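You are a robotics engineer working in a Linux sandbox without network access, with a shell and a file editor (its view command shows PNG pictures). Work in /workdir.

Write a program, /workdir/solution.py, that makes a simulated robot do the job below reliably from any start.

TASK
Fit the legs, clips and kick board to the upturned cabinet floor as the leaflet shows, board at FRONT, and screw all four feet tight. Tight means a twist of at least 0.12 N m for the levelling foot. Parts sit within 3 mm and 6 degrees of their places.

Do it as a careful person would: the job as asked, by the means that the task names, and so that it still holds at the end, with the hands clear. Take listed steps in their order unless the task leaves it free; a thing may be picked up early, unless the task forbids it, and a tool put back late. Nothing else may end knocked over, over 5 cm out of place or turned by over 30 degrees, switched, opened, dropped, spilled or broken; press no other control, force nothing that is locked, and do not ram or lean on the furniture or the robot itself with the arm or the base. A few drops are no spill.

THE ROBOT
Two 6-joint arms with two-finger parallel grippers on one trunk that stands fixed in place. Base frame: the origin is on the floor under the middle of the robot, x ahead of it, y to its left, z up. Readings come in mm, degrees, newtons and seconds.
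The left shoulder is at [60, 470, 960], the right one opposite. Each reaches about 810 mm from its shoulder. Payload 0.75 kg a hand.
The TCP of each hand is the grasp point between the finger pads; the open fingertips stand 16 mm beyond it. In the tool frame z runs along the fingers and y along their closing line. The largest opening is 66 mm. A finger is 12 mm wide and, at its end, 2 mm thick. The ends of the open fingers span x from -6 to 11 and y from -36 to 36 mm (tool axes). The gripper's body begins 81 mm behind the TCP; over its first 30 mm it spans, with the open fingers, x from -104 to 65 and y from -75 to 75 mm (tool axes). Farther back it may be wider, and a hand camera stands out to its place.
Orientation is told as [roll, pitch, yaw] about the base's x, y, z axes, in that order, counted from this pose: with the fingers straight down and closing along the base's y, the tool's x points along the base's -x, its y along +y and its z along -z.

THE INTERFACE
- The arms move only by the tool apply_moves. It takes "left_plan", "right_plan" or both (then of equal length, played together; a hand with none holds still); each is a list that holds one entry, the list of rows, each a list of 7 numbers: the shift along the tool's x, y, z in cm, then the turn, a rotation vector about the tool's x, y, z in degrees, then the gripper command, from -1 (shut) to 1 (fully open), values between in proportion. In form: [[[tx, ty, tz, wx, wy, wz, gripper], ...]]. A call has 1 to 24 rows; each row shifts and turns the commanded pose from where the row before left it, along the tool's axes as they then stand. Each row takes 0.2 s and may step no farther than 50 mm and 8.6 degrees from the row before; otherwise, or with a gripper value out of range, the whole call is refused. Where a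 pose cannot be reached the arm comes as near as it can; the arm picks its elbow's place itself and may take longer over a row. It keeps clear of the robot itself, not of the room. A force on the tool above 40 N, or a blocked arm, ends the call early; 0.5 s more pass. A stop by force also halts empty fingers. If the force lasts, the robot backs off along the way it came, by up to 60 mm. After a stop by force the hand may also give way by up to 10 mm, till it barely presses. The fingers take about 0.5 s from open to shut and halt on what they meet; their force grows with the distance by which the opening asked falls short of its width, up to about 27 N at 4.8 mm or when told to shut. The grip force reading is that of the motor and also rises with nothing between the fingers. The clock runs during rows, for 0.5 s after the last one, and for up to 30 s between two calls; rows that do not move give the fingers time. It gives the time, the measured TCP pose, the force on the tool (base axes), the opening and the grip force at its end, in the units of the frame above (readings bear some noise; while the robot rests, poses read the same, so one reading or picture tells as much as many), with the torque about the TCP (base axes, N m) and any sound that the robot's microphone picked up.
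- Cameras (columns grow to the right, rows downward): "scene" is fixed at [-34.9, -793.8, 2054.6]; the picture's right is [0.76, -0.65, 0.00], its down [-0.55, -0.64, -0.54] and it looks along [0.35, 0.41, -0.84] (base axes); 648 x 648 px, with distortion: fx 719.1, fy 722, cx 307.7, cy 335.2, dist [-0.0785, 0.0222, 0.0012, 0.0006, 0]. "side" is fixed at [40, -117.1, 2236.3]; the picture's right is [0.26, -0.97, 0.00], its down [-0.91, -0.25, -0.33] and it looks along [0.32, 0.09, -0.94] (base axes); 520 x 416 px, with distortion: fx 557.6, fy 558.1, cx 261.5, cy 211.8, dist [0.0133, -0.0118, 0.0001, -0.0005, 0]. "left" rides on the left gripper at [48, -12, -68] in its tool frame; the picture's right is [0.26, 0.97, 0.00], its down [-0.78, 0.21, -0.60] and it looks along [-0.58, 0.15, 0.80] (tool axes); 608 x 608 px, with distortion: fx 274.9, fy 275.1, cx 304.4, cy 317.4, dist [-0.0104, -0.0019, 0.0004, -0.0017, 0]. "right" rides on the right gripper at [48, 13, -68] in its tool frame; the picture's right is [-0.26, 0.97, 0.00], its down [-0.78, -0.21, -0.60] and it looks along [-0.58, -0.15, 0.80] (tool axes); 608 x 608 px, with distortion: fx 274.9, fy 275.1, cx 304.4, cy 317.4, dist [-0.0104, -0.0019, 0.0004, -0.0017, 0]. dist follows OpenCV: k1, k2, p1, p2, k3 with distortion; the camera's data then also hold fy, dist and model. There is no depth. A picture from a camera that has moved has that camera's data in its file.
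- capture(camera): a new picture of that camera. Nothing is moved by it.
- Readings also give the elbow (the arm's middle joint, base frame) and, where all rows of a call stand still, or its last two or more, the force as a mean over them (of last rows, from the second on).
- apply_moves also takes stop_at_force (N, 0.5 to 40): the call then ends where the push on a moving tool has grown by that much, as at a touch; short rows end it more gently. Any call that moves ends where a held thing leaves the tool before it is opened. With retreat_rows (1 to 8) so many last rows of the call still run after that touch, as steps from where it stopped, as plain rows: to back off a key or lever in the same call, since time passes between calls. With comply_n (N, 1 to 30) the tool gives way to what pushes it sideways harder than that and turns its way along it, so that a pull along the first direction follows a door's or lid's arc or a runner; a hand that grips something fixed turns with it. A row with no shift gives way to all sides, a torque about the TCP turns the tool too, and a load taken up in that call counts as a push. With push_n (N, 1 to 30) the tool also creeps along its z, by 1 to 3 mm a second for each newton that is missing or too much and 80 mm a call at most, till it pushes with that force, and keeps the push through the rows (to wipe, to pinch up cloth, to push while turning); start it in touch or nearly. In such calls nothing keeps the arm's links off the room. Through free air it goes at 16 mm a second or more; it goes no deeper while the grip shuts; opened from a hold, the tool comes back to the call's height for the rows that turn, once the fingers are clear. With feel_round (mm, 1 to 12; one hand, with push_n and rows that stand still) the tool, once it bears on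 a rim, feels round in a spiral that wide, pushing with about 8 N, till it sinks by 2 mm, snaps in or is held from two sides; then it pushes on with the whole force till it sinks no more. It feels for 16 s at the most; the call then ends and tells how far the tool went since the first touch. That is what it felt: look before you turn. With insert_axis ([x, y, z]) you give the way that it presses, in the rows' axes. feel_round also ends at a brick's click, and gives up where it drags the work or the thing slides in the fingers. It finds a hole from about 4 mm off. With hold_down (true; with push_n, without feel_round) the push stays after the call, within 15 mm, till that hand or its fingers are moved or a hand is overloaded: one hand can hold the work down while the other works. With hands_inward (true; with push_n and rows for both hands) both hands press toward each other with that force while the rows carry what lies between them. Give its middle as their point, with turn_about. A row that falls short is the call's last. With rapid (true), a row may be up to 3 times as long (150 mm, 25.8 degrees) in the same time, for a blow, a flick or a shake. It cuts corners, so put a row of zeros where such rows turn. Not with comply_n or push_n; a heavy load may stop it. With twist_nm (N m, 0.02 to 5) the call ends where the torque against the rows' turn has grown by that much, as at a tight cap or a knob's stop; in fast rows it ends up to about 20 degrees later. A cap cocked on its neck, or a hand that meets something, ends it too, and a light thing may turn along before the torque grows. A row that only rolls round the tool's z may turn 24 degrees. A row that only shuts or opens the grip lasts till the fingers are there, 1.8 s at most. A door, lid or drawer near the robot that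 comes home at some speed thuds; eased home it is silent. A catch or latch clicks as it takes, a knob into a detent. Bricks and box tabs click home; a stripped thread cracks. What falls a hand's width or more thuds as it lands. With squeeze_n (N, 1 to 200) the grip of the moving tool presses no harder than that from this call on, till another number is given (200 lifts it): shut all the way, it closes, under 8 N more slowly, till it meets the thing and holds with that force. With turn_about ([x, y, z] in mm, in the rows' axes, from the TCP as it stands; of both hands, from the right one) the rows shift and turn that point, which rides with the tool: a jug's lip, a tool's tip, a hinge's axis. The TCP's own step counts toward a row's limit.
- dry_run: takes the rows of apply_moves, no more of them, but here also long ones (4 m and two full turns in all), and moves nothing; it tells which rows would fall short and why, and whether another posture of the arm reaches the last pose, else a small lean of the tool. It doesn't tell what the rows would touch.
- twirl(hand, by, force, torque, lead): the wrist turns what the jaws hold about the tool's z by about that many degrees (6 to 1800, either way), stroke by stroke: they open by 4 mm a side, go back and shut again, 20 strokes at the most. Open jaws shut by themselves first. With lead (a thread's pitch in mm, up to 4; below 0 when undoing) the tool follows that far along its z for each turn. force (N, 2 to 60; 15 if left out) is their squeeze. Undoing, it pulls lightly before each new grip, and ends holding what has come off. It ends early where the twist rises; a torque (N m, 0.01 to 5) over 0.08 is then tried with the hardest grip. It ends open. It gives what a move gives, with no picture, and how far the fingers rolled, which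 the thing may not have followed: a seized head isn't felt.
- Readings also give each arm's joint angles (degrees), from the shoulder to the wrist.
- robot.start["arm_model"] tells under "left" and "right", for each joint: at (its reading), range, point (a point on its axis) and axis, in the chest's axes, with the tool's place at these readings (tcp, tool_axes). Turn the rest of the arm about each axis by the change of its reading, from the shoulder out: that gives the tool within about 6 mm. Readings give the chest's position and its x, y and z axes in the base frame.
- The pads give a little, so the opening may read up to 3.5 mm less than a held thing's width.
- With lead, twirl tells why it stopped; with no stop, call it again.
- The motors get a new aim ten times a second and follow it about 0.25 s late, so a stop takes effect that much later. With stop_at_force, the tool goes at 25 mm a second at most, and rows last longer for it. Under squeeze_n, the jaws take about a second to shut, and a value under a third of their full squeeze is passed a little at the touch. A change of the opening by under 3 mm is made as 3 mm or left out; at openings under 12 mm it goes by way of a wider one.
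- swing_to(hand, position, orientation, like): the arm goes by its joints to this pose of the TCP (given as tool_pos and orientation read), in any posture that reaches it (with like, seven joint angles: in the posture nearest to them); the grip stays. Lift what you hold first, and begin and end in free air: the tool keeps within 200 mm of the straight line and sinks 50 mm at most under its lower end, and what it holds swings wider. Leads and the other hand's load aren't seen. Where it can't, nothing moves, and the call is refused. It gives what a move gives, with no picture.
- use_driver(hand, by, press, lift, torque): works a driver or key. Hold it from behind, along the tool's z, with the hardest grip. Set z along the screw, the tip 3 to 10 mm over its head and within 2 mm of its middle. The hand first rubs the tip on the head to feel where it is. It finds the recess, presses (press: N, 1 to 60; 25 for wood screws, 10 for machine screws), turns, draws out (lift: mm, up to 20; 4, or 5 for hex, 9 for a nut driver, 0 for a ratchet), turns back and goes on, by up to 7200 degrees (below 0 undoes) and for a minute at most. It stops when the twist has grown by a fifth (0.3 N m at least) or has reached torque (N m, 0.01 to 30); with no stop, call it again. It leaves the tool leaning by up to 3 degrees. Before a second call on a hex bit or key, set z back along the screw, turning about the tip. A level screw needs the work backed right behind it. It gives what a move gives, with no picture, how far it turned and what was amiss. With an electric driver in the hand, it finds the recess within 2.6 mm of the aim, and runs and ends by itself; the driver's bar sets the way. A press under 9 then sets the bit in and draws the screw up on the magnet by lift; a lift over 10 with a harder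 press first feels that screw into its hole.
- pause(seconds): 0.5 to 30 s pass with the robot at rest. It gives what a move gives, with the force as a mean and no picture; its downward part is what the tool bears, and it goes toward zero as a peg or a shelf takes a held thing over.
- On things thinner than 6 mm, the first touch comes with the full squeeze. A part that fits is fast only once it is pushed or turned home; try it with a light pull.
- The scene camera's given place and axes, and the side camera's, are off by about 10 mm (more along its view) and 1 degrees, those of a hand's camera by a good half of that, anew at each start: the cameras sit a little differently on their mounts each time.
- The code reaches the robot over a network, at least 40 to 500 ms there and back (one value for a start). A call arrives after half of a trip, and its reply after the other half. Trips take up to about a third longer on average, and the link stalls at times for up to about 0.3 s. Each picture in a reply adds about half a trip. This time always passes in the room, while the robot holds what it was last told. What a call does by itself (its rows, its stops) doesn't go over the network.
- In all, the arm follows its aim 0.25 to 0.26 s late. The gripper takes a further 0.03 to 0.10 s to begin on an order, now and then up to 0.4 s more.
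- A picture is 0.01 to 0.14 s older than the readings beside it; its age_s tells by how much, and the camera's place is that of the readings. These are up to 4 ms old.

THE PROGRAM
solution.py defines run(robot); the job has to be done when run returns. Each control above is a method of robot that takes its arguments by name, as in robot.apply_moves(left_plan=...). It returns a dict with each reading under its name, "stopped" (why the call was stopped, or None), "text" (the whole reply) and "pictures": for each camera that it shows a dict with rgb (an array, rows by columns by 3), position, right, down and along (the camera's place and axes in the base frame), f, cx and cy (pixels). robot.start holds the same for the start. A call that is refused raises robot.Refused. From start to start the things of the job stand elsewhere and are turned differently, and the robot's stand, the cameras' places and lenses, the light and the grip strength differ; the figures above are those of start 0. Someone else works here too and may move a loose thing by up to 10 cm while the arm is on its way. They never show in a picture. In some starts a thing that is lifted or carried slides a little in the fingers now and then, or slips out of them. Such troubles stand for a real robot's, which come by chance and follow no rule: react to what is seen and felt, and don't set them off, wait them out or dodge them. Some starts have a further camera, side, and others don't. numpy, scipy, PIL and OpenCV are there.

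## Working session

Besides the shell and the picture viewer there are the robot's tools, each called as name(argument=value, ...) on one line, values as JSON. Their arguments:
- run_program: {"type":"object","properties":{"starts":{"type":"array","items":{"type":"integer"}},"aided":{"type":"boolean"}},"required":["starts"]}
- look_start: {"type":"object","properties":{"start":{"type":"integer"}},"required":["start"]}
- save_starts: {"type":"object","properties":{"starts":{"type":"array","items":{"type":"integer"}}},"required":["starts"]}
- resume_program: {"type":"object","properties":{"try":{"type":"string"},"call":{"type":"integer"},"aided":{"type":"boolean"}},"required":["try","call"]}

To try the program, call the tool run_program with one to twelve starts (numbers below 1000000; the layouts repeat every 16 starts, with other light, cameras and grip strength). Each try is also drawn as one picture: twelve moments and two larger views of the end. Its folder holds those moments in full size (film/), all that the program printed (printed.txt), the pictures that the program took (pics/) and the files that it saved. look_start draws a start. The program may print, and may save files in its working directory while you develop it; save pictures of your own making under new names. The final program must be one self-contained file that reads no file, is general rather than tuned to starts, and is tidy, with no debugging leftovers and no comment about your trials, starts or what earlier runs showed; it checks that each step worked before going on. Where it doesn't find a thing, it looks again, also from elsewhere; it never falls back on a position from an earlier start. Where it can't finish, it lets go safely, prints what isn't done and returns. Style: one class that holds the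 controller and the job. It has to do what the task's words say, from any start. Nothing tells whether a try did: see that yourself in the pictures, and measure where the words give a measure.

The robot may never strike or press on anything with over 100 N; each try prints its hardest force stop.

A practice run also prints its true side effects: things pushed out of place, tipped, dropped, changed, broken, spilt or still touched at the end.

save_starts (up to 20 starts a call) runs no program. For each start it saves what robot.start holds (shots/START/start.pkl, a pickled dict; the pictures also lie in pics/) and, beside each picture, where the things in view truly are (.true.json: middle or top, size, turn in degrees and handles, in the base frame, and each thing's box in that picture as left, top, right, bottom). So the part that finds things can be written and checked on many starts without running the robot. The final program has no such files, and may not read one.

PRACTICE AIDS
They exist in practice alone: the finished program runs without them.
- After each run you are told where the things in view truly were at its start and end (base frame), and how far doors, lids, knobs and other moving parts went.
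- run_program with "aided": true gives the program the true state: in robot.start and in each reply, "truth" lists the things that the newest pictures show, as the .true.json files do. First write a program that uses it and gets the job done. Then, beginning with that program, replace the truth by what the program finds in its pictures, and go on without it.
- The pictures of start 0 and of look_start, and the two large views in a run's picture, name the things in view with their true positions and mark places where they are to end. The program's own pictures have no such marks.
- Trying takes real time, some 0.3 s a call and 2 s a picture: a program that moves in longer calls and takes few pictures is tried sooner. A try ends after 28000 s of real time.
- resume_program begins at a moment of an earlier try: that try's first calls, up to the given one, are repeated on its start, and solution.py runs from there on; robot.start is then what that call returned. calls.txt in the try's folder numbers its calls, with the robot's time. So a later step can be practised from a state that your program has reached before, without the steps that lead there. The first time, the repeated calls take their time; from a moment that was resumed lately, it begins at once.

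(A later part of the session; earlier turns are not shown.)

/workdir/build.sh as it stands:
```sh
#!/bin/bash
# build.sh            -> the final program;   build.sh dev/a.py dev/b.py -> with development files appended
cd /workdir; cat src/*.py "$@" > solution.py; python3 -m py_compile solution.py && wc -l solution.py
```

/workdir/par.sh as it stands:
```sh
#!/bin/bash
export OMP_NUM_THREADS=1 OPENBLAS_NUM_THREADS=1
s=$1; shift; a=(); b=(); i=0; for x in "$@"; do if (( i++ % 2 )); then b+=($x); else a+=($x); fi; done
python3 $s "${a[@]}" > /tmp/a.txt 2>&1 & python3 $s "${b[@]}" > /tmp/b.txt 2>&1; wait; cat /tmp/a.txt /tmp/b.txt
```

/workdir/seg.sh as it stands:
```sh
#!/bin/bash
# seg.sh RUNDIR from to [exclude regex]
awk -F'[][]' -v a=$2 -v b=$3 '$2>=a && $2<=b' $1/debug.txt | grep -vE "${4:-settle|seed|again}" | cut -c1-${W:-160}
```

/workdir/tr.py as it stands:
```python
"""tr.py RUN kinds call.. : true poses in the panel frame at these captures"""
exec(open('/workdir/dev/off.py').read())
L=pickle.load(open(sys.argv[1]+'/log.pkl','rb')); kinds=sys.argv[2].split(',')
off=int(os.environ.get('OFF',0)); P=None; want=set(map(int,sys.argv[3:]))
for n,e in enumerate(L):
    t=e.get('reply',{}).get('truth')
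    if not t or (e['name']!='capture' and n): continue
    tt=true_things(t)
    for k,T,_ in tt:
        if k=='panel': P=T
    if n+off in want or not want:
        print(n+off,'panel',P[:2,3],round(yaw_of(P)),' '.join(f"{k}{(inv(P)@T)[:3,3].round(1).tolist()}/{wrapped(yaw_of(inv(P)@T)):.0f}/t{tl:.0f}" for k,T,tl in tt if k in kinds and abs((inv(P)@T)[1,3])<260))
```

```bash
cd /workdir && cat dev/screws.py; python3 dev/screws.py runs/020_start* | cut -c1-210
```

```text
import re,sys
for run in sys.argv[1:]:
    seq=None; stop=False
    def out():
        if seq: print(run[-2:],head,' '.join(seq[-14:]))
    for l in open(run+'/debug.txt'):
        if ' strokes ' in l: out(); w=l.split(); head=f'{w[0]:6} {w[2][0]} span {w[5]:>3} tilt {w[7]:>4}:'; seq=[]; tot=0; first=None
        elif 'torque grew' in l: stop=True
        elif '  stroke ' in l:
            m=re.match(r'.*stroke (\S+) \[ *(\S+) +(\S+) +(\S+) *\] (\S+)',l); a=float(m[1]); tot+=a
            if stop and first is None: first=tot; head+=f' first {tot:5.0f} |'
            if first is not None or tot>1200: seq.append(f"{a:.0f}{'S' if stop else ''}({float(m[3]):.0f},{float(m[5]):.0f})")
            stop=False
        elif '  foot ' in l and seq:
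            m=re.match(r'.*foot \S+ \[ *(\S+) +(\S+) +(\S+) *\]',l); seq[-1]+=f'z{float(m[3]):.1f}'
    out()
42 [320]  l span 100 tilt 35.0: first  1104 | 2S(16,51)z82.8 10S(3,48)z82.9
42 [427]  r span  70 tilt 50.0: first  1146 | 23S(5,51)z82.4 24S(5,51)z83.2
42 [575]  l span 140 tilt  5.0: first  1088 | 109S(-0,51)z82.8 3S(-2,50)z82.8
42 [657]  r span 140 tilt 20.0: first  1110 | 131S(-2,50)z82.5 2S(5,51)z82.5
43 [338]  l span  90 tilt 40.0: first  1109 | 28S(2,51)z82.4 44(1,47)z82.4 4S(6,51)z82.3
43 [446]  r span  80 tilt 40.0: first  1126 | 5S(5,50)z82.6 5S(3,50)z82.6
43 [554]  l span 140 tilt 10.0: first  1107 | 127S(-2,49)z82.5 4S(1,51)z82.3
43 [637]  r span 140 tilt 10.0: first  1121 | 1S(-0,51)z81.9 4S(0,51)z81.8
44 [311]  l span  70 tilt 45.0: first  1137 | 17S(-2,50)z82.2 16S(-0,50)z82.1
44 [436]  r span  90 tilt 35.0: first  1096 | 18S(3,50)z82.6 44(-1,50)z82.6 23S(-1,48)z82.6
44 [566]  l span 140 tilt 10.0: first  1096 | 117S(-3,50)z82.4 9S(-0,50)z82.4
44 [647]  r span 140 tilt 10.0: first  1124 | 2S(4,50)z82.3 3S(5,51)z82.2
45 [283]  l span  90 tilt 40.0: first  1108 | 28S(3,51)z82.4 8S(4,51)z82.4
45 [388]  r span  90 tilt 35.0: first  1182 | 11S(3,50)z82.7 44(-0,48)z82.7 12S(1,50)z82.7
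45 [507]  l span 140 tilt 10.0: first  1120 | 2S(1,51)z82.6 24S(-1,51)z82.5
45 [600]  r span 140 tilt  5.0: first  1105 | 126S(-2,51)z82.2 2S(0,51)z82.2
46 [375]  l span  50 tilt 60.0: first  1118 | 14S(-3,49)z81.7 15S(-1,48)z81.7
46 [524]  r span  70 tilt 50.0: first  1216 | 26S(0,51)z82.3 24S(2,51)z82.3
46 [657]  l span 100 tilt 30.0: first  1208 | 10S(1,50)z82.1 9S(2,50)z82.0
46 [777]  r span  80 tilt 15.0: first  1104 | 66S(-1,51)z82.3 9S(2,50)z82.3
47 [440]  l span 110 tilt 30.0: first  1101 | 2S(10,50)z82.7 3S(7,50)z82.7
47 [532]  r span  90 tilt 35.0: first  1089 | 8S(5,49)z82.9 3S(6,48)z82.7
47 [642]  l span 140 tilt  5.0: first  1102 | 123S(-2,50)z83.1 3S(2,51)z83.2
47 [729]  r span 140 tilt 15.0: first  1127 | 9S(1,48)z82.2 9S(0,48)z82.3
48 [373]  l span  70 tilt 55.0: first  1130 | 8S(2,51)z82.2 5S(5,50)z82.1
48 [490]  r span  80 tilt 45.0: first  1144 | 24S(-0,50)z82.6 18S(2,50)z82.6
48 [603]  l span 120 tilt 20.0: first  1092 | 13S(4,51)z82.4 5S(1,50)z82.3
48 [690]  r span 140 tilt  5.0: first  1105 | 126S(-2,51)z82.3 4S(-1,51)z82.3
50 [389]  l span  70 tilt 45.0: first  1110 | 58S(-3,50)z82.9 3S(7,50)z82.9
50 [503]  r span  90 tilt 40.0: first  1109 | 28S(6,51)z82.5 5S(6,50)z82.5
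50 [616]  l span 140 tilt  5.0: first  1092 | 111S(2,50)z83.2 3S(0,50)z83.2
51 [335]  l span  80 tilt 40.0: first  1092 | 51S(2,51)z82.7 24S(3,50)z82.6
51 [448]  r span  50 tilt 60.0: first  1113 | 9S(2,47)z81.2 10S(0,48)z81.5
51 [622]  l span 140 tilt  5.0: first  1107 | 128S(-3,50)z82.7 2S(1,51)z82.7
51 [703]  r span 120 tilt 30.0: first  1091 | 11S(2,50)z82.5 21S(3,51)z82.4
52 [349]  l span  90 tilt 40.0: first  1102 | 21S(3,50)z82.6 22S(6,50)z82.6
52 [474]  r span  90 tilt 40.0: first  1110 | 30S(1,50)z82.6 44(-1,48)z82.6 7S(10,50)z82.6
52 [623]  l span 140 tilt  5.0: first  1109 | 130S(1,50)z82.7 21S(1,50)z82.8
52 [721]  r span 140 tilt  5.0: first  1112 | 133S(-5,48)z82.4 5S(0,51)z82.3
53 [280]  l span 100 tilt 35.0: first  1085 | 86S(2,51)z82.5 7S(-1,50)z82.5
53 [375]  r span  70 tilt 50.0: first  1093 | 42S(1,51)z82.7 8S(9,50)z83.0
53 [507]  l span 140 tilt  5.0: first  1108 | 128S(-3,51)z82.7 4S(-1,51)z82.7
53 [599]  r span 140 tilt 15.0: first  1104 | 123S(-3,50)z82.5 1S(4,51)z82.5
```

```bash
cd /workdir; time ./par.sh dev/t12.py 1 2 3 5 6 7 8 9 11 13 14 15 | cut -c1-200
```

```text
1 30s 3 6 6 6 12 12 13 13  p0/0 l2/-0 c3/0 b1/-0 r2/179 c2/-0 l2/2 l2/-2 l3/16 f1/-0 f2/-0 f2/-0 f3/0 [12.37  7.26 -0.21]
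3 30s 4 5 5 5 12 13 13 13  p0/0 b1/0 r1/-180 c3/0 c3/0 l3/-1 l2/-1 l1/1 l2/0 f2/0 f2/-0 f3/0 f3/-0 [ 8.   -3.56 -0.42]
6 38s 5 5 5 5 11 13 13 13  p0/0 b1/0 r1/-180 c3/1 c2/0 l3/0 l4/-1 l2/1 l2/2 f2/0 f3/0 f3/0 f5/-0 [-6.6   4.56 -0.48]
8 28s 4 5 5 5 11 13 13 13  p0/0 b1/-0 r0/180 c2/1 c1/1 l2/-0 l2/3 l1/-2 l1/1 f1/-0 f1/0 f1/0 f2/0 [ 8.37  8.69 -0.64]
11 30s 4 5 5 5 11 13 13 13  p0/0 b3/-1 r2/179 c3/0 c3/-2 l3/-1 l3/8 l2/5 l4/1 f2/-0 f4/0 f4/0 f3/-0 [ 2.47 -7.28 -0.23]
14 22s 4 5 5 5 9 13 13 13  p0/0 b2/0 r2/180 c3/-0 c2/-1 l1/2 l1/-2 l2/5 f2/0 l1/-2 f2/0 f1/0 f2/0 [-1.44  0.17  0.93]
2 32s 4 5 5 5 11 13 13 13  p0/0 b1/-0 r2/180 c3/0 c2/0 l1/-4 l1/8 l1/3 l1/-9 f1/-0 f1/0 f1/0 f2/-0 [2.99 0.18 0.78]
5 31s 4 5 5 5 11 12 13 13  p0/0 b0/0 c1/1 c1/1 l2/7 l1/-0 l3/-0 l2/2 f2/-0 f3/-0 f3/0 f2/0 [-1.5  -6.72  0.06]
7 36s 4 5 5 5 10 13 13 13  p0/0 b1/0 r1/180 c2/0 c2/1 l3/5 l3/-7 l2/7 l2/3 f2/-0 f3/-0 f2/0 f2/-0 [ 2.15 -3.01 -0.65]
9 28s 4 4 5 5 11 13 13 13  p0/0 b1/-1 r2/179 c2/-0 c2/-0 l2/-3 l1/2 l1/-5 l2/-1 f0/-0 f1/0 f1/-0 f1/0 [-4.92 -4.66  0.13]
13 27s 2 2 5 5 9 11 13 13  p0/0 c2/-1 b3/-0 r3/-180 c3/0 l2/-2 l2/-2 l1/-3 l2/-0 f1/0 f2/-0 f3/-0 f2/-0 [-11.15 -10.21   1.2 ]
15 27s 5 5 5 5 9 13 13 13  p0/0 b1/0 r1/-180 c1/-0 c1/1 l0/2 l1/-0 l1/19 l1/-2 f1/0 f0/0 f1/-0 f2/0 [-4.32  3.38  1.18]
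real	3m1.957s
user	5m52.792s
sys	0m3.590s
```

```bash
cd /workdir && ./build.sh dev/rec.py dev/wrap.py && cp -r src src_bak_023 && df -h . | tail -1 && du -sh runs
```

```text
2080 solution.py
/dev/vda        252G  7.1G   75G   9% /
4.9G	runs
```

run_program(starts=[54,55,56,57,58,59,60,61,62,63,64,65], aided=true)

```text
start 54: the program ran to its end; ended at 1733 s after 647 calls; force stops 2, the hardest at 40 N; side effects: none; picture: runs/023_start54/film.png
truly, at the start (base frame, mm): cabinet floor panel middle [534.0, -12.0, 769.0], turned -85.0 degrees; cabinet leg middle [430.0, -206.0, 793.0], turned -95.0 degrees; cabinet leg middle [425.0, -311.0, 793.0], turned -90.0 degrees; cabinet leg middle [492.0, -224.0, 793.0], turned -89.0 degrees; cabinet leg middle [495.0, -318.0, 793.0], turned -111.0 degrees; kick board clip middle [436.0, 315.0, 757.0], turned -117.0 degrees; kick board clip middle [539.0, 318.0, 757.0], turned -56.0 degrees; oak kick board middle [495.0, 190.0, 804.0], turned -177.0 degrees; levelling foot middle [562.0, -211.0, 768.0], turned -88.0 degrees; levelling foot middle [582.0, -307.0, 768.0], turned -121.0 degrees; levelling foot middle [639.0, -219.0, 768.0], turned -87.0 degrees; levelling foot middle [696.0, -324.0, 768.0], turned -92.0 degrees; board rest middle [495.0, 197.0, 763.0], turned -177.0 degrees; bearing ring middle [430.0, 425.0, 754.0], turned -90.0 degrees; cartridge nut middle [520.0, 425.0, 759.0], turned -90.0 degrees; plinth leaflet middle [819.0, -46.0, 883.0], turned -92.0 degrees
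truly, at the end (base frame, mm): cabinet floor panel middle [534.0, -13.0, 769.0], turned -85.0 degrees; cabinet leg middle [613.0, 99.0, 815.0], turned 5.0 degrees; cabinet leg middle [630.0, -111.0, 815.0], turned -85.0 degrees; cabinet leg middle [484.0, -122.0, 815.0], turned -86.0 degrees; cabinet leg middle [467.0, 87.0, 815.0], turned -86.0 degrees; kick board clip middle [456.0, 86.0, 799.0], turned -83.0 degrees; kick board clip middle [472.0, -123.0, 799.0], turned -83.0 degrees; oak kick board middle [429.0, -23.0, 814.0], turned -86.0 degrees; levelling foot middle [467.0, 87.0, 850.0], turned -100.0 degrees; levelling foot middle [613.0, 99.0, 850.0], turned -145.0 degrees; levelling foot middle [630.0, -111.0, 850.0], turned -69.0 degrees; levelling foot middle [484.0, -122.0, 850.0], turned -91.0 degrees; bearing ring middle [430.0, 425.0, 754.0], turned -90.0 degrees; bearing ring middle [430.0, 510.0, 754.0], turned -90.0 degrees; faucet cartridge middle [518.0, 510.0, 782.0], turned -90.0 degrees; cartridge nut middle [520.0, 425.0, 759.0], turned -90.0 degrees
All parts are in place and all feet are tight.
calls 647 time 1733.2 undone [] failures 0

start 55: the program ran to its end; ended at 2477 s after 974 calls; force stops 0; side effects: none; picture: runs/023_start55/film.png
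truly, at the start (base frame, mm): cabinet floor panel middle [560.0, -6.0, 769.0], turned -82.0 degrees; cabinet leg middle [412.0, -215.0, 793.0], turned -96.0 degrees; cabinet leg middle [414.0, -285.0, 793.0], turned -103.0 degrees; cabinet leg middle [491.0, -208.0, 793.0], turned -96.0 degrees; cabinet leg middle [502.0, -299.0, 793.0], turned -81.0 degrees; kick board clip middle [464.0, 299.0, 757.0], turned -75.0 degrees; kick board clip middle [559.0, 318.0, 757.0], turned -119.0 degrees; oak kick board middle [526.0, 202.0, 804.0], turned 175.0 degrees; levelling foot middle [596.0, -220.0, 768.0], turned -85.0 degrees; levelling foot middle [589.0, -306.0, 768.0], turned -92.0 degrees; levelling foot middle [693.0, -226.0, 768.0], turned -92.0 degrees; levelling foot middle [690.0, -296.0, 768.0], turned -92.0 degrees; board rest middle [527.0, 208.0, 763.0], turned 175.0 degrees; bearing ring middle [430.0, 425.0, 754.0], turned -90.0 degrees; cartridge nut middle [520.0, 425.0, 759.0], turned -90.0 degrees
truly, at the end (base frame, mm): cabinet floor panel middle [559.0, -8.0, 769.0], turned -83.0 degrees; cabinet leg middle [659.0, -101.0, 815.0], turned -84.0 degrees; cabinet leg middle [633.0, 107.0, 815.0], turned -84.0 degrees; cabinet leg middle [515.0, -119.0, 815.0], turned -82.0 degrees; cabinet leg middle [488.0, 89.0, 815.0], turned -83.0 degrees; kick board clip middle [477.0, 87.0, 799.0], turned -80.0 degrees; kick board clip middle [503.0, -121.0, 799.0], turned -80.0 degrees; oak kick board middle [457.0, -22.0, 814.0], turned -83.0 degrees; levelling foot middle [659.0, -101.0, 850.0], turned -109.0 degrees; levelling foot middle [633.0, 107.0, 850.0], turned -106.0 degrees; levelling foot middle [515.0, -119.0, 850.0], turned -85.0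 degrees; levelling foot middle [488.0, 89.0, 850.0], turned -83.0 degrees; bearing ring middle [430.0, 425.0, 754.0], turned -90.0 degrees; bearing ring middle [430.0, 510.0, 754.0], turned -90.0 degrees; faucet cartridge middle [518.0, 510.0, 782.0], turned -90.0 degrees; cartridge nut middle [520.0, 425.0, 759.0], turned -90.0 degrees
All parts are in place and all feet are tight.
calls 974 time 2476.9 undone [] failures 4

start 56: the program ran to its end; ended at 3130 s after 1165 calls; force stops 1, the hardest at 40 N; side effects: none; picture: runs/023_start56/film.png
truly, at the start (base frame, mm): cabinet floor panel middle [559.0, 4.0, 769.0], turned -94.0 degrees; cabinet leg middle [429.0, -200.0, 793.0], turned -93.0 degrees; cabinet leg middle [405.0, -283.0, 793.0], turned -88.0 degrees; cabinet leg middle [500.0, -216.0, 793.0], turned -83.0 degrees; cabinet leg middle [500.0, -320.0, 793.0], turned -94.0 degrees; kick board clip middle [415.0, 302.0, 757.0], turned -76.0 degrees; kick board clip middle [572.0, 323.0, 757.0], turned -120.0 degrees; oak kick board middle [516.0, 209.0, 804.0], turned 177.0 degrees; levelling foot middle [591.0, -204.0, 768.0], turned -101.0 degrees; levelling foot middle [592.0, -297.0, 768.0], turned -97.0 degrees; levelling foot middle [665.0, -215.0, 768.0], turned -90.0 degrees; levelling foot middle [776.0, -282.0, 768.0], turned -117.0 degrees; board rest middle [516.0, 216.0, 763.0], turned 177.0 degrees
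truly, at the end (base frame, mm): cabinet floor panel middle [559.0, 4.0, 769.0], turned -94.0 degrees; cabinet leg middle [460.0, -144.0, 785.0], turned 175.0 degrees; cabinet leg middle [639.0, -107.0, 815.0], turned -94.0 degrees; cabinet leg middle [509.0, 113.0, 815.0], turned -94.0 degrees; cabinet leg middle [655.0, 103.0, 815.0], turned -94.0 degrees; kick board clip middle [498.0, 114.0, 799.0], turned -94.0 degrees; kick board clip middle [453.0, -153.0, 775.0], turned 18.0 degrees; oak kick board middle [382.0, 16.0, 796.0], turned -109.0 degrees; levelling foot middle [639.0, -107.0, 850.0], turned -76.0 degrees; levelling foot middle [655.0, 103.0, 850.0], turned -103.0 degrees; levelling foot middle [509.0, 113.0, 850.0], turned -85.0 degrees; levelling foot middle [465.0, -178.0, 778.0], turned -180.0 degrees; bearing ring middle [430.0, 425.0, 754.0], turned -90.0 degrees; bearing ring middle [430.0, 510.0, 754.0], turned -90.0 degrees; faucet cartridge middle [518.0, 510.0, 782.0], turned -90.0 degrees; cartridge nut middle [520.0, 425.0, 759.0], turned -90.0 degrees
Gave up: no clip can be brought to its place.
Not done: front right clip, front board.
calls 1165 time 3129.5 undone ['front right clip', 'front board'] failures 6

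start 57: the program ran to its end; ended at 1759 s after 697 calls; force stops 4, the hardest at 40 N; side effects: none; picture: runs/023_start57/film.png
truly, at the start (base frame, mm): cabinet floor panel middle [564.0, -10.0, 769.0], turned -82.0 degrees; cabinet leg middle [374.0, -103.0, 793.0], turned -80.0 degrees; cabinet leg middle [370.0, -196.0, 793.0], turned -85.0 degrees; cabinet leg middle [466.0, -225.0, 793.0], turned -97.0 degrees; cabinet leg middle [450.0, -316.0, 793.0], turned -81.0 degrees; kick board clip middle [501.0, 294.0, 757.0], turned -89.0 degrees; kick board clip middle [633.0, 309.0, 757.0], turned -99.0 degrees; oak kick board middle [509.0, 213.0, 804.0], turned 178.0 degrees; levelling foot middle [553.0, -218.0, 768.0], turned -96.0 degrees; levelling foot middle [589.0, -290.0, 768.0], turned -90.0 degrees; levelling foot middle [648.0, -221.0, 768.0], turned -89.0 degrees; levelling foot middle [675.0, -316.0, 768.0], turned -72.0 degrees; board rest middle [509.0, 220.0, 763.0], turned 178.0 degrees; bearing ring middle [430.0, 425.0, 754.0], turned -90.0 degrees; cartridge nut middle [520.0, 425.0, 759.0], turned -90.0 degrees; bearing ring middle [430.0, 510.0, 754.0], turned -90.0 degrees
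truly, at the end (base frame, mm): cabinet floor panel middle [563.0, -12.0, 769.0], turned -82.0 degrees; cabinet leg middle [634.0, 104.0, 815.0], turned -82.0 degrees; cabinet leg middle [665.0, -103.0, 815.0], turned -82.0 degrees; cabinet leg middle [520.0, -125.0, 815.0], turned -82.0 degrees; cabinet leg middle [490.0, 83.0, 815.0], turned -82.0 degrees; kick board clip middle [479.0, 82.0, 799.0], turned -83.0 degrees; kick board clip middle [508.0, -127.0, 799.0], turned -84.0 degrees; oak kick board middle [459.0, -26.0, 814.0], turned -82.0 degrees; levelling foot middle [490.0, 83.0, 850.0], turned -107.0 degrees; levelling foot middle [665.0, -103.0, 850.0], turned -111.0 degrees; levelling foot middle [520.0, -125.0, 850.0], turned -81.0 degrees; levelling foot middle [634.0, 104.0, 850.0], turned -71.0 degrees; bearing ring middle [430.0, 425.0, 754.0], turned -90.0 degrees; bearing ring middle [430.0, 510.0, 754.0], turned -90.0 degrees; faucet cartridge middle [518.0, 510.0, 782.0], turned -90.0 degrees; cartridge nut middle [520.0, 425.0, 759.0], turned -90.0 degrees
All parts are in place and all feet are tight.
calls 697 time 1758.7 undone [] failures 0

start 58: the program ran to its end; ended at 1967 s after 766 calls; force stops 0; side effects: none; picture: runs/023_start58/film.png
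truly, at the start (base frame, mm): cabinet floor panel middle [538.0, 47.0, 769.0], turned -87.0 degrees; cabinet leg middle [372.0, -175.0, 793.0], turned -85.0 degrees; cabinet leg middle [420.0, -250.0, 793.0], turned -95.0 degrees; cabinet leg middle [435.0, -176.0, 793.0], turned -89.0 degrees; cabinet leg middle [513.0, -153.0, 793.0], turned -84.0 degrees; kick board clip middle [388.0, 358.0, 757.0], turned -82.0 degrees; kick board clip middle [514.0, 345.0, 757.0], turned -77.0 degrees; oak kick board middle [497.0, 251.0, 804.0], turned -179.0 degrees; levelling foot middle [580.0, -149.0, 768.0], turned -86.0 degrees; levelling foot middle [584.0, -264.0, 768.0], turned -102.0 degrees; levelling foot middle [710.0, -157.0, 768.0], turned -83.0 degrees; levelling foot middle [663.0, -235.0, 768.0], turned -96.0 degrees; board rest middle [497.0, 257.0, 763.0], turned -179.0 degrees; bearing ring middle [430.0, 475.0, 754.0], turned -90.0 degrees; cartridge nut middle [520.0, 475.0, 759.0], turned -90.0 degrees
truly, at the end (base frame, mm): cabinet floor panel middle [538.0, 47.0, 769.0], turned -87.0 degrees; cabinet leg middle [620.0, 157.0, 815.0], turned 3.0 degrees; cabinet leg middle [632.0, -53.0, 815.0], turned -87.0 degrees; cabinet leg middle [475.0, 148.0, 815.0], turned 3.0 degrees; cabinet leg middle [487.0, -61.0, 815.0], turned -87.0 degrees; kick board clip middle [463.0, 148.0, 799.0], turned -87.0 degrees; kick board clip middle [476.0, -62.0, 799.0], turned -87.0 degrees; oak kick board middle [436.0, 41.0, 814.0], turned -87.0 degrees; levelling foot middle [475.0, 148.0, 850.0], turned -113.0 degrees; levelling foot middle [620.0, 157.0, 850.0], turned -119.0 degrees; levelling foot middle [487.0, -61.0, 850.0], turned -91.0 degrees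; levelling foot middle [632.0, -53.0, 850.0], turned -104.0 degrees; bearing ring middle [430.0, 475.0, 754.0], turned -90.0 degrees; bearing ring middle [430.0, 560.0, 754.0], turned -90.0 degrees; cartridge nut middle [520.0, 475.0, 759.0], turned -90.0 degrees; faucet cartridge middle [518.0, 560.0, 782.0], turned -90.0 degrees
All parts are in place and all feet are tight.
calls 766 time 1967.1 undone [] failures 0

start 59: the program ran to its end; ended at 1610 s after 646 calls; force stops 0; side effects: plinth clip1 on the floor; picture: runs/023_start59/film.png
truly, at the start (base frame, mm): cabinet floor panel middle [520.0, -9.0, 769.0], turned -87.0 degrees; cabinet leg middle [407.0, -224.0, 793.0], turned -86.0 degrees; cabinet leg middle [417.0, -328.0, 793.0], turned -92.0 degrees; cabinet leg middle [479.0, -208.0, 793.0], turned -94.0 degrees; cabinet leg middle [508.0, -304.0, 793.0], turned -107.0 degrees; kick board clip middle [419.0, 286.0, 757.0], turned -97.0 degrees; kick board clip middle [560.0, 321.0, 757.0], turned -59.0 degrees; oak kick board middle [565.0, 208.0, 804.0], turned -174.0 degrees; levelling foot middle [574.0, -209.0, 768.0], turned -88.0 degrees; levelling foot middle [578.0, -320.0, 768.0], turned -89.0 degrees; levelling foot middle [695.0, -209.0, 768.0], turned -83.0 degrees; levelling foot middle [722.0, -295.0, 768.0], turned -61.0 degrees; board rest middle [565.0, 214.0, 763.0], turned -174.0 degrees
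truly, at the end (base frame, mm): cabinet floor panel middle [520.0, -9.0, 769.0], turned -86.0 degrees; cabinet leg middle [601.0, 102.0, 815.0], turned 3.0 degrees; cabinet leg middle [455.0, 93.0, 815.0], turned -87.0 degrees; cabinet leg middle [614.0, -108.0, 815.0], turned -86.0 degrees; cabinet leg middle [468.0, -117.0, 815.0], turned -86.0 degrees; kick board clip middle [457.0, -118.0, 799.0], turned -86.0 degrees; kick board clip middle [319.0, -38.0, 7.0], turned 81.0 degrees; oak kick board middle [565.0, 208.0, 804.0], turned -174.0 degrees; levelling foot middle [574.0, -209.0, 768.0], turned -88.0 degrees; levelling foot middle [578.0, -320.0, 768.0], turned -89.0 degrees; levelling foot middle [695.0, -209.0, 768.0], turned -83.0 degrees; levelling foot middle [722.0, -295.0, 768.0], turned -61.0 degrees; bearing ring middle [430.0, 425.0, 754.0], turned -90.0 degrees; bearing ring middle [430.0, 510.0, 754.0], turned -90.0 degrees; faucet cartridge middle [518.0, 510.0, 782.0], turned -90.0 degrees; cartridge nut middle [520.0, 425.0, 759.0], turned -90.0 degrees
Gave up: no clip can be brought to its place.
Not done: front left clip, front board, rear left foot, rear right foot, front left foot, front right foot.
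calls 646 time 1609.6 undone ['front left clip', 'front board', 'rear left foot', 'rear right foot', 'front left foot', 'front right foot'] failures 6

start 60: the program ran to its end; ended at 1832 s after 724 calls; force stops 7, the hardest at 40 N; side effects: none; picture: runs/023_start60/film.png
truly, at the start (base frame, mm): cabinet floor panel middle [537.0, -12.0, 769.0], turned -96.0 degrees; cabinet leg middle [393.0, -227.0, 793.0], turned -88.0 degrees; cabinet leg middle [410.0, -300.0, 793.0], turned -107.0 degrees; cabinet leg middle [507.0, -220.0, 793.0], turned -93.0 degrees; cabinet leg middle [488.0, -299.0, 793.0], turned -106.0 degrees; kick board clip middle [444.0, 298.0, 757.0], turned -76.0 degrees; kick board clip middle [629.0, 334.0, 757.0], turned -118.0 degrees; oak kick board middle [528.0, 196.0, 804.0], turned 177.0 degrees; levelling foot middle [597.0, -223.0, 768.0], turned -89.0 degrees; levelling foot middle [593.0, -322.0, 768.0], turned -92.0 degrees; levelling foot middle [671.0, -217.0, 768.0], turned -85.0 degrees; levelling foot middle [668.0, -313.0, 768.0], turned -111.0 degrees; board rest middle [528.0, 203.0, 763.0], turned 177.0 degrees; bearing ring middle [430.0, 425.0, 754.0], turned -90.0 degrees
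truly, at the end (base frame, mm): cabinet floor panel middle [536.0, -13.0, 769.0], turned -97.0 degrees; cabinet leg middle [466.0, -111.0, 815.0], turned -98.0 degrees; cabinet leg middle [635.0, 81.0, 815.0], turned -97.0 degrees; cabinet leg middle [490.0, 98.0, 815.0], turned -96.0 degrees; cabinet leg middle [611.0, -128.0, 815.0], turned -97.0 degrees; kick board clip middle [479.0, 99.0, 799.0], turned -97.0 degrees; kick board clip middle [455.0, -109.0, 799.0], turned -98.0 degrees; oak kick board middle [433.0, -1.0, 814.0], turned -96.0 degrees; levelling foot middle [490.0, 98.0, 850.0], turned -89.0 degrees; levelling foot middle [635.0, 81.0, 850.0], turned -107.0 degrees; levelling foot middle [466.0, -111.0, 850.0], turned -106.0 degrees; levelling foot middle [611.0, -128.0, 850.0], turned -95.0 degrees; bearing ring middle [430.0, 425.0, 754.0], turned -90.0 degrees; bearing ring middle [430.0, 510.0, 754.0], turned -90.0 degrees; faucet cartridge middle [518.0, 510.0, 782.0], turned -90.0 degrees; cartridge nut middle [520.0, 425.0, 759.0], turned -90.0 degrees
All parts are in place and all feet are tight.
calls 724 time 1832.0 undone [] failures 0

start 61: the program ran to its end; ended at 2017 s after 738 calls; force stops 0; side effects: none; picture: runs/023_start61/film.png
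truly, at the start (base frame, mm): cabinet floor panel middle [514.0, -11.0, 769.0], turned -93.0 degrees; cabinet leg middle [414.0, -215.0, 793.0], turned -61.0 degrees; cabinet leg middle [415.0, -318.0, 793.0], turned -85.0 degrees; cabinet leg middle [511.0, -211.0, 793.0], turned -85.0 degrees; cabinet leg middle [499.0, -329.0, 793.0], turned -85.0 degrees; kick board clip middle [449.0, 323.0, 757.0], turned -68.0 degrees; kick board clip middle [605.0, 306.0, 757.0], turned -107.0 degrees; oak kick board middle [571.0, 218.0, 804.0], turned -178.0 degrees; levelling foot middle [582.0, -219.0, 768.0], turned -92.0 degrees; levelling foot middle [587.0, -295.0, 768.0], turned -99.0 degrees; levelling foot middle [669.0, -221.0, 768.0], turned -89.0 degrees; levelling foot middle [744.0, -282.0, 768.0], turned -70.0 degrees; board rest middle [571.0, 224.0, 763.0], turned -178.0 degrees; bearing ring middle [430.0, 425.0, 754.0], turned -90.0 degrees; cartridge nut middle [520.0, 425.0, 759.0], turned -90.0 degrees
truly, at the end (base frame, mm): cabinet floor panel middle [513.0, -11.0, 769.0], turned -93.0 degrees; cabinet leg middle [606.0, 89.0, 815.0], turned -3.0 degrees; cabinet leg middle [460.0, 97.0, 815.0], turned -92.0 degrees; cabinet leg middle [596.0, -120.0, 815.0], turned -93.0 degrees; cabinet leg middle [450.0, -114.0, 815.0], turned -3.0 degrees; kick board clip middle [449.0, 97.0, 799.0], turned -92.0 degrees; kick board clip middle [438.0, -113.0, 799.0], turned -92.0 degrees; oak kick board middle [408.0, -6.0, 814.0], turned -93.0 degrees; levelling foot middle [596.0, -120.0, 850.0], turned -84.0 degrees; levelling foot middle [606.0, 89.0, 850.0], turned -101.0 degrees; levelling foot middle [460.0, 97.0, 850.0], turned -82.0 degrees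; levelling foot middle [450.0, -114.0, 850.0], turned -71.0 degrees; bearing ring middle [430.0, 425.0, 754.0], turned -90.0 degrees; bearing ring middle [430.0, 510.0, 754.0], turned -90.0 degrees; faucet cartridge middle [518.0, 510.0, 782.0], turned -90.0 degrees; cartridge nut middle [520.0, 425.0, 759.0], turned -90.0 degrees
All parts are in place and all feet are tight.
calls 738 time 2016.8 undone [] failures 1

start 62: the program ran to its end; ended at 2440 s after 876 calls; force stops 0; side effects: none; picture: runs/023_start62/film.png
truly, at the start (base frame, mm): cabinet floor panel middle [591.0, -64.0, 769.0], turned -86.0 degrees; cabinet leg middle [445.0, -265.0, 793.0], turned -84.0 degrees; cabinet leg middle [426.0, -331.0, 793.0], turned -99.0 degrees; cabinet leg middle [550.0, -268.0, 793.0], turned -89.0 degrees; cabinet leg middle [503.0, -340.0, 793.0], turned -108.0 degrees; kick board clip middle [488.0, 273.0, 757.0], turned -78.0 degrees; kick board clip middle [590.0, 287.0, 757.0], turned -87.0 degrees; oak kick board middle [572.0, 153.0, 804.0], turned 167.0 degrees; levelling foot middle [639.0, -276.0, 768.0], turned -99.0 degrees; levelling foot middle [637.0, -375.0, 768.0], turned -90.0 degrees; levelling foot middle [734.0, -265.0, 768.0], turned -80.0 degrees; levelling foot middle [726.0, -347.0, 768.0], turned -73.0 degrees; board rest middle [574.0, 159.0, 763.0], turned 167.0 degrees; bearing ring middle [480.0, 375.0, 754.0], turned -90.0 degrees; cartridge nut middle [570.0, 375.0, 759.0], turned -90.0 degrees; bearing ring middle [480.0, 460.0, 754.0], turned -90.0 degrees
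truly, at the end (base frame, mm): cabinet floor panel middle [590.0, -65.0, 769.0], turned -86.0 degrees; cabinet leg middle [685.0, -163.0, 815.0], turned -86.0 degrees; cabinet leg middle [670.0, 46.0, 815.0], turned -87.0 degrees; cabinet leg middle [539.0, -173.0, 815.0], turned -86.0 degrees; cabinet leg middle [525.0, 36.0, 815.0], turned -87.0 degrees; kick board clip middle [513.0, 35.0, 799.0], turned -85.0 degrees; kick board clip middle [528.0, -175.0, 799.0], turned -85.0 degrees; oak kick board middle [486.0, -72.0, 814.0], turned -86.0 degrees; levelling foot middle [685.0, -163.0, 850.0], turned -113.0 degrees; levelling foot middle [670.0, 46.0, 850.0], turned -100.0 degrees; levelling foot middle [539.0, -173.0, 850.0], turned -88.0 degrees; levelling foot middle [525.0, 36.0, 850.0], turned -49.0 degrees; bearing ring middle [480.0, 460.0, 754.0], turned -90.0 degrees; bearing ring middle [480.0, 375.0, 754.0], turned -90.0 degrees; faucet cartridge middle [568.0, 460.0, 782.0], turned -90.0 degrees; cartridge nut middle [570.0, 375.0, 759.0], turned -90.0 degrees
All parts are in place and all feet are tight.
calls 876 time 2439.9 undone [] failures 2

start 63: the program ran to its end; ended at 1878 s after 722 calls; force stops 1, the hardest at 40 N; side effects: none; picture: runs/023_start63/film.png
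truly, at the start (base frame, mm): cabinet floor panel middle [494.0, -3.0, 769.0], turned -84.0 degrees; cabinet leg middle [377.0, -204.0, 793.0], turned -96.0 degrees; cabinet leg middle [420.0, -282.0, 793.0], turned -125.0 degrees; cabinet leg middle [506.0, -210.0, 793.0], turned -85.0 degrees; cabinet leg middle [501.0, -299.0, 793.0], turned -110.0 degrees; kick board clip middle [427.0, 314.0, 757.0], turned -96.0 degrees; kick board clip middle [554.0, 322.0, 757.0], turned -108.0 degrees; oak kick board middle [502.0, 205.0, 804.0], turned 175.0 degrees; levelling foot middle [591.0, -228.0, 768.0], turned -82.0 degrees; levelling foot middle [586.0, -303.0, 768.0], turned -91.0 degrees; levelling foot middle [674.0, -229.0, 768.0], turned -89.0 degrees; levelling foot middle [754.0, -303.0, 768.0], turned -81.0 degrees; board rest middle [503.0, 212.0, 763.0], turned 175.0 degrees; bearing ring middle [430.0, 425.0, 754.0], turned -90.0 degrees
truly, at the end (base frame, mm): cabinet floor panel middle [493.0, -4.0, 769.0], turned -84.0 degrees; cabinet leg middle [570.0, 109.0, 815.0], turned 6.0 degrees; cabinet leg middle [591.0, -100.0, 815.0], turned -84.0 degrees; cabinet leg middle [446.0, -114.0, 815.0], turned -84.0 degrees; cabinet leg middle [425.0, 95.0, 815.0], turned -83.0 degrees; kick board clip middle [414.0, 93.0, 799.0], turned -81.0 degrees; kick board clip middle [434.0, -116.0, 799.0], turned -83.0 degrees; oak kick board middle [389.0, -15.0, 814.0], turned -84.0 degrees; levelling foot middle [591.0, -100.0, 850.0], turned -76.0 degrees; levelling foot middle [570.0, 109.0, 850.0], turned -86.0 degrees; levelling foot middle [425.0, 95.0, 850.0], turned -61.0 degrees; levelling foot middle [446.0, -114.0, 850.0], turned -84.0 degrees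; bearing ring middle [430.0, 425.0, 754.0], turned -90.0 degrees; bearing ring middle [430.0, 510.0, 754.0], turned -90.0 degrees; faucet cartridge middle [518.0, 510.0, 782.0], turned -90.0 degrees; cartridge nut middle [520.0, 425.0, 759.0], turned -90.0 degrees
All parts are in place and all feet are tight.
calls 722 time 1878.2 undone [] failures 1

start 64: the program ran to its end; ended at 2075 s after 784 calls; force stops 0; side effects: none; picture: runs/023_start64/film.png
truly, at the start (base frame, mm): cabinet floor panel middle [559.0, -24.0, 769.0], turned -92.0 degrees; cabinet leg middle [375.0, -182.0, 793.0], turned -89.0 degrees; cabinet leg middle [414.0, -253.0, 793.0], turned -71.0 degrees; cabinet leg middle [506.0, -218.0, 793.0], turned -86.0 degrees; cabinet leg middle [500.0, -291.0, 793.0], turned -103.0 degrees; kick board clip middle [498.0, 341.0, 757.0], turned -118.0 degrees; kick board clip middle [617.0, 315.0, 757.0], turned -62.0 degrees; oak kick board middle [499.0, 194.0, 804.0], turned 165.0 degrees; levelling foot middle [588.0, -225.0, 768.0], turned -110.0 degrees; levelling foot middle [593.0, -304.0, 768.0], turned -95.0 degrees; levelling foot middle [694.0, -227.0, 768.0], turned -84.0 degrees; levelling foot middle [702.0, -318.0, 768.0], turned -82.0 degrees; board rest middle [501.0, 201.0, 763.0], turned 165.0 degrees; bearing ring middle [430.0, 425.0, 754.0], turned -90.0 degrees; cartridge nut middle [520.0, 425.0, 759.0], turned -90.0 degrees
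truly, at the end (base frame, mm): cabinet floor panel middle [557.0, -24.0, 769.0], turned -92.0 degrees; cabinet leg middle [648.0, 78.0, 815.0], turned -2.0 degrees; cabinet leg middle [641.0, -132.0, 815.0], turned -93.0 degrees; cabinet leg middle [495.0, -127.0, 815.0], turned -92.0 degrees; cabinet leg middle [503.0, 83.0, 815.0], turned -92.0 degrees; kick board clip middle [484.0, -126.0, 799.0], turned -92.0 degrees; kick board clip middle [491.0, 84.0, 799.0], turned -92.0 degrees; oak kick board middle [454.0, -20.0, 814.0], turned -92.0 degrees; levelling foot middle [503.0, 83.0, 850.0], turned -112.0 degrees; levelling foot middle [648.0, 78.0, 850.0], turned -127.0 degrees; levelling foot middle [495.0, -127.0, 850.0], turned -98.0 degrees; levelling foot middle [641.0, -132.0, 850.0], turned -65.0 degrees; bearing ring middle [430.0, 425.0, 754.0], turned -90.0 degrees; bearing ring middle [430.0, 510.0, 754.0], turned -90.0 degrees; faucet cartridge middle [518.0, 510.0, 782.0], turned -90.0 degrees; cartridge nut middle [520.0, 425.0, 759.0], turned -90.0 degrees
All parts are in place and all feet are tight.
calls 784 time 2075.2 undone [] failures 0

start 65: the program ran to its end; ended at 2174 s after 850 calls; force stops 0; side effects: none; picture: runs/023_start65/film.png
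truly, at the start (base frame, mm): cabinet floor panel middle [577.0, 83.0, 769.0], turned -91.0 degrees; cabinet leg middle [384.0, -78.0, 793.0], turned -64.0 degrees; cabinet leg middle [376.0, -183.0, 793.0], turned -107.0 degrees; cabinet leg middle [491.0, -125.0, 793.0], turned -78.0 degrees; cabinet leg middle [478.0, -217.0, 793.0], turned -98.0 degrees; kick board clip middle [427.0, 428.0, 757.0], turned -63.0 degrees; kick board clip middle [619.0, 372.0, 757.0], turned -78.0 degrees; oak kick board middle [520.0, 282.0, 804.0], turned -179.0 degrees; levelling foot middle [590.0, -122.0, 768.0], turned -86.0 degrees; levelling foot middle [575.0, -215.0, 768.0], turned -91.0 degrees; levelling foot middle [674.0, -110.0, 768.0], turned -85.0 degrees; levelling foot middle [685.0, -197.0, 768.0], turned -91.0 degrees; board rest middle [520.0, 289.0, 763.0], turned -179.0 degrees
truly, at the end (base frame, mm): cabinet floor panel middle [577.0, 83.0, 769.0], turned -91.0 degrees; cabinet leg middle [666.0, 187.0, 815.0], turned -1.0 degrees; cabinet leg middle [664.0, -23.0, 815.0], turned 180.0 degrees; cabinet leg middle [520.0, 189.0, 815.0], turned -1.0 degrees; cabinet leg middle [518.0, -21.0, 815.0], turned -90.0 degrees; kick board clip middle [508.0, 189.0, 799.0], turned -90.0 degrees; kick board clip middle [507.0, -21.0, 799.0], turned -90.0 degrees; oak kick board middle [473.0, 84.0, 814.0], turned -90.0 degrees; levelling foot middle [664.0, -23.0, 850.0], turned -112.0 degrees; levelling foot middle [666.0, 187.0, 850.0], turned -94.0 degrees; levelling foot middle [518.0, -21.0, 850.0], turned -89.0 degrees; levelling foot middle [520.0, 189.0, 850.0], turned -101.0 degrees; bearing ring middle [430.0, 525.0, 754.0], turned -90.0 degrees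; bearing ring middle [430.0, 610.0, 754.0], turned -90.0 degrees; cartridge nut middle [520.0, 525.0, 759.0], turned -90.0 degrees; faucet cartridge middle [518.0, 610.0, 782.0], turned -90.0 degrees
All parts are in place and all feet are tight.
calls 850 time 2174.2 undone [] failures 1
```

```bash
cd /workdir; for r in runs/023_start*; do echo == $r; grep -E "SETBACK|left the tool|force on|above 40" $r/debug.txt | cut -c1-130; done; grep -E "offset" runs/023_start56/debug.txt | grep -E "clip|board" | cut -c1-110
```

```text
== runs/023_start54
[228] !! stopped: stopped in row 18 (left hand): the force on the tool passed its limit at 40 N (the readings are from after the s
[230] !! stopped: stopped in row 3 (left hand): the force on the tool passed its limit at 40 N (the readings are from after the st
== runs/023_start55
[305] SETBACK the front board does not sit right
[661] SETBACK something is in the way of the hand
[927] SETBACK the front board does not sit right
[946] SETBACK the front board does not sit right
== runs/023_start56
[255] !! stopped: stopped in row 19 (left hand): the force on the tool passed its limit at 40 N (the readings are from after the s
[771] SETBACK a clip is not where it was
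[842] SETBACK no clip can be brought to its place
[921] SETBACK no clip can be brought to its place
[1000] SETBACK no clip can be brought to its place
[1081] SETBACK no clip can be brought to its place
[1162] SETBACK no clip can be brought to its place
== runs/023_start57
[235] !! stopped: stopped in row 6 (left hand): the force on the tool passed its limit at 40 N (the readings are from after the st
[237] !! stopped: stopped in row 2 (left hand): the force on the tool passed its limit at 40 N (the readings are from after the st
[244] !! stopped: stopped in row 8 (left hand): the force on the tool passed its limit at 40 N (the readings are from after the st
[246] !! stopped: stopped in row 4 (left hand): the force on the tool passed its limit at 40 N (the readings are from after the st
== runs/023_start58
== runs/023_start59
[225] SETBACK no clip can be brought to its place
[303] SETBACK no clip can be brought to its place
[388] SETBACK no clip can be brought to its place
[473] SETBACK no clip can be brought to its place
[558] SETBACK no clip can be brought to its place
[643] SETBACK no clip can be brought to its place
== runs/023_start60
[237] !! stopped: stopped in row 24 (left hand): the force on the tool passed its limit at 40 N (the readings are from after the s
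[239] !! stopped: stopped in row 9 (left hand): the force on the tool passed its limit at 40 N (the readings are from after the st
[241] !! stopped: stopped in row 7 (left hand): the force on the tool passed its limit at 40 N (the readings are from after the st
[243] !! stopped: stopped in row 4 (left hand): the force on the tool passed its limit at 40 N (the readings are from after the st
[245] !! stopped: stopped in row 5 (left hand): the force on the tool passed its limit at 40 N (the readings are from after the st
[247] !! stopped: stopped in row 7 (left hand): the force on the tool passed its limit at 40 N (the readings are from after the st
[249] !! stopped: stopped in row 3 (left hand): the force on the tool passed its limit at 40 N (the readings are from after the st
== runs/023_start61
[229] SETBACK the front left clip does not sit right
== runs/023_start62
[214] SETBACK the front right clip does not sit right
[847] SETBACK the front board does not sit right
== runs/023_start63
[252] !! stopped: stopped in row 23 (left hand): the force on the tool passed its limit at 40 N (the readings are from after the s
[298] SETBACK the front board does not sit right
== runs/023_start64
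== runs/023_start65
[156] SETBACK a clip is not where it was
[210]    offset front right clip [ 0.27  0.1   0.79  1.34 -0.4  -0.57] 0.86 99
[239]    offset front left clip [ 0.55 -0.11  0.82 -1.37 -0.38 -0.16] 0.8 106
[279]    offset front right clip [ 0.47 -0.15  0.    0.19  0.01  0.69] 1.0 72
[279]    offset front left clip [ 0.24  0.09  0.04 -0.46  0.15 -0.27] 0.93 60
[279]    offset front board [ 0.07  0.38  0.01  0.12 -0.14  0.18] 0.9 202
[740]    offset front right clip [ 0.19 -0.39 -0.07  0.4  -0.27  5.62] 1.0 58
[740]    offset front left clip [0.29 0.06 0.04 0.16 0.11 0.43] 0.95 58
[740]    offset front board [ 0.93 -0.32  0.1   0.01  0.07 -0.19] 0.93 244
[764]    offset front left clip [ 0.37 -0.05  0.05  0.13  0.25  0.26] 0.88 112
```

```bash
cd /workdir && W=170 ./seg.sh runs/023_start56 733 775 "seed|settle"; python3 tr.py runs/023_start56 clip,board,leg 739 741 744 747 750 755 760 764 770 2>&1 | cut -c1-250
```

```text
[734]   look 734 right 1.1s pa0:0.83/294 bo1:0.82/105 re2:0.70/164 cl3:0.96/48 cl4:0.80/66 le7:0.86/29 fo10:0.91/108 fo12:1.00/59
[734]    foot 1142.36 [ -58.47 -104.87   81.96] 0.64 1.0 2 257.43
[735] CHECKPOINT tight_front_right_foot call 735 time 1967.7
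[735] inspect right 7.21
[737]   look 737 right 2.1s pa0:0.97/450 bo1:0.88/225 re2:0.73/182 cl3:0.98/58 cl4:0.78/64 le5:0.97/38 le6:0.93/42 le7:0.79/24 fo9:0.87/53 fo10:0.89/104 fo11:0.72/111 fo1
[737] inspect left 9.36
[740]   look 740 left 1.2s pa0:0.95/403 bo1:0.93/244 re2:0.78/77 cl3:0.95/58 cl4:1.00/58 le5:0.95/22 le6:0.95/22 le8:0.70/23 fo9:0.97/59 fo10:0.84/81 fo11:0.71/38 fo12:0.
[740]    offset front right clip [ 0.19 -0.39 -0.07  0.4  -0.27  5.62] 1.0 58
[740]    offset front left clip [0.29 0.06 0.04 0.16 0.11 0.43] 0.95 58
[740]    offset front board [ 0.93 -0.32  0.1   0.01  0.07 -0.19] 0.93 244
[743]   look 743 right 3.6s pa0:0.93/153 bo1:0.94/62 re2:0.87/87 cl3:0.94/36 fo10:0.89/66
[743]    approach [-0.11  0.08  0.    0.03 -0.01 -0.03] 16.19
[746]   look 746 right 0.8s pa0:0.97/69 bo1:0.70/43 re2:0.81/80 cl3:0.89/19 fo10:0.86/73
[751]    width 15.6 33.1
[753]   look 753 right 0.4s pa0:0.95/79 bo1H:1.00/34 fo10:0.84/45
[753]        in hand [  28.05    0.06   72.41  116.51 -116.65  -20.19]
[755]   look 755 right 0.5s pa0:0.99/68 bo1H:0.97/35
[755]        in hand [  28.03    0.07   72.43  116.54 -116.67  -20.15]
[757]    pressed [ 0.39 -0.58  0.31] [2.9, 4.6, 6.7]
[761]   look 761 right 0.6s pa0:0.99/145 bo1:0.77/44 re2:0.89/104 cl3:0.88/43 fo10:0.92/52
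[761] inspect left 4.08
[764]   look 764 left 1.5s pa0:0.96/369 bo1:0.83/66 re2:0.71/368 cl3:0.88/112 le5:0.93/40 le6:0.89/45 fo9:0.79/112 fo10:0.92/93 fo11:0.88/112
[764]    offset front left clip [ 0.37 -0.05  0.05  0.13  0.25  0.26] 0.88 112
[764] plan front right clip [503.98 -93.88 791.95] right 6.4 tilt 15.0 z 20.82 None
[767]     again clip -1 5.4 14.8 0.88
[767]   look 767 right 3.4s pa0:0.89/185 cl4:0.88/60 le6:0.75/32 fo9:0.78/46 fo11:0.81/118 fo12:0.84/81
[767]    approach [  -0.04    0.06    0.18    0.29   -0.03 -167.75] 5.97
[767] plan front right clip [503.94 -93.82 792.13] right 13.48 tilt 15.0 z 20.82 None
[769]     again clip -1 -6.0 25.8 0.89
[769]   look 769 right 4.0s pa0:0.96/75 cl4:0.89/96 fo9:0.80/51 fo12:0.76/54
[769]    approach [ -0.29  -0.23   0.     0.17  -0.33 163.88] 6.31
[769] plan front right clip [504.17 -93.53 792.13] right 6.15 tilt 15.0 z 20.82 None
[771]     again clip -1 -35.6 -17.0 0.22
[771]     again clip 14.85 -35.6 -35.6 0.22
[771]   look 771 right 6.1s pa0:0.86/185 cl4:0.21/99? le6:0.72/32 fo9:0.89/56 fo11:0.82/120 fo12:0.07/61?
[771] SETBACK a clip is not where it was
[773] search ['clip']
[775]   look 775 right 5.8s pa0:0.90/370 bo1:0.85/27 cl3:0.86/106 le6:0.35/20 fo8:0.91/104 fo11:0.06/48??
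[775] search ['clip']
755 panel [559.   4.] -4 leg[-57.9, -104.3, 22.0]/1/t0 leg[87.5, -105.1, 22.0]/0/t0 leg[-57.5, 105.2, 22.0]/0/t0 leg[88.9, 105.5, 22.0]/0/t0 clip[-56.8, 105.5, 42.0]/0/t0 clip[-57.1, -104.9, 42.0]/1/t0 board[-185.9, 1.6, 21.0]/-15/t0
764 panel [559.   4.] -4 leg[-57.9, -104.3, 22.0]/1/t0 leg[87.5, -105.1, 22.0]/0/t0 leg[-57.5, 105.2, 22.0]/0/t0 leg[88.9, 105.5, 22.0]/0/t0 clip[-56.8, 105.5, 42.0]/0/t0 clip[-57.1, -104.9, 42.0]/1/t0 board[-184.9, 1.6, 0.0]/-15/t0
```

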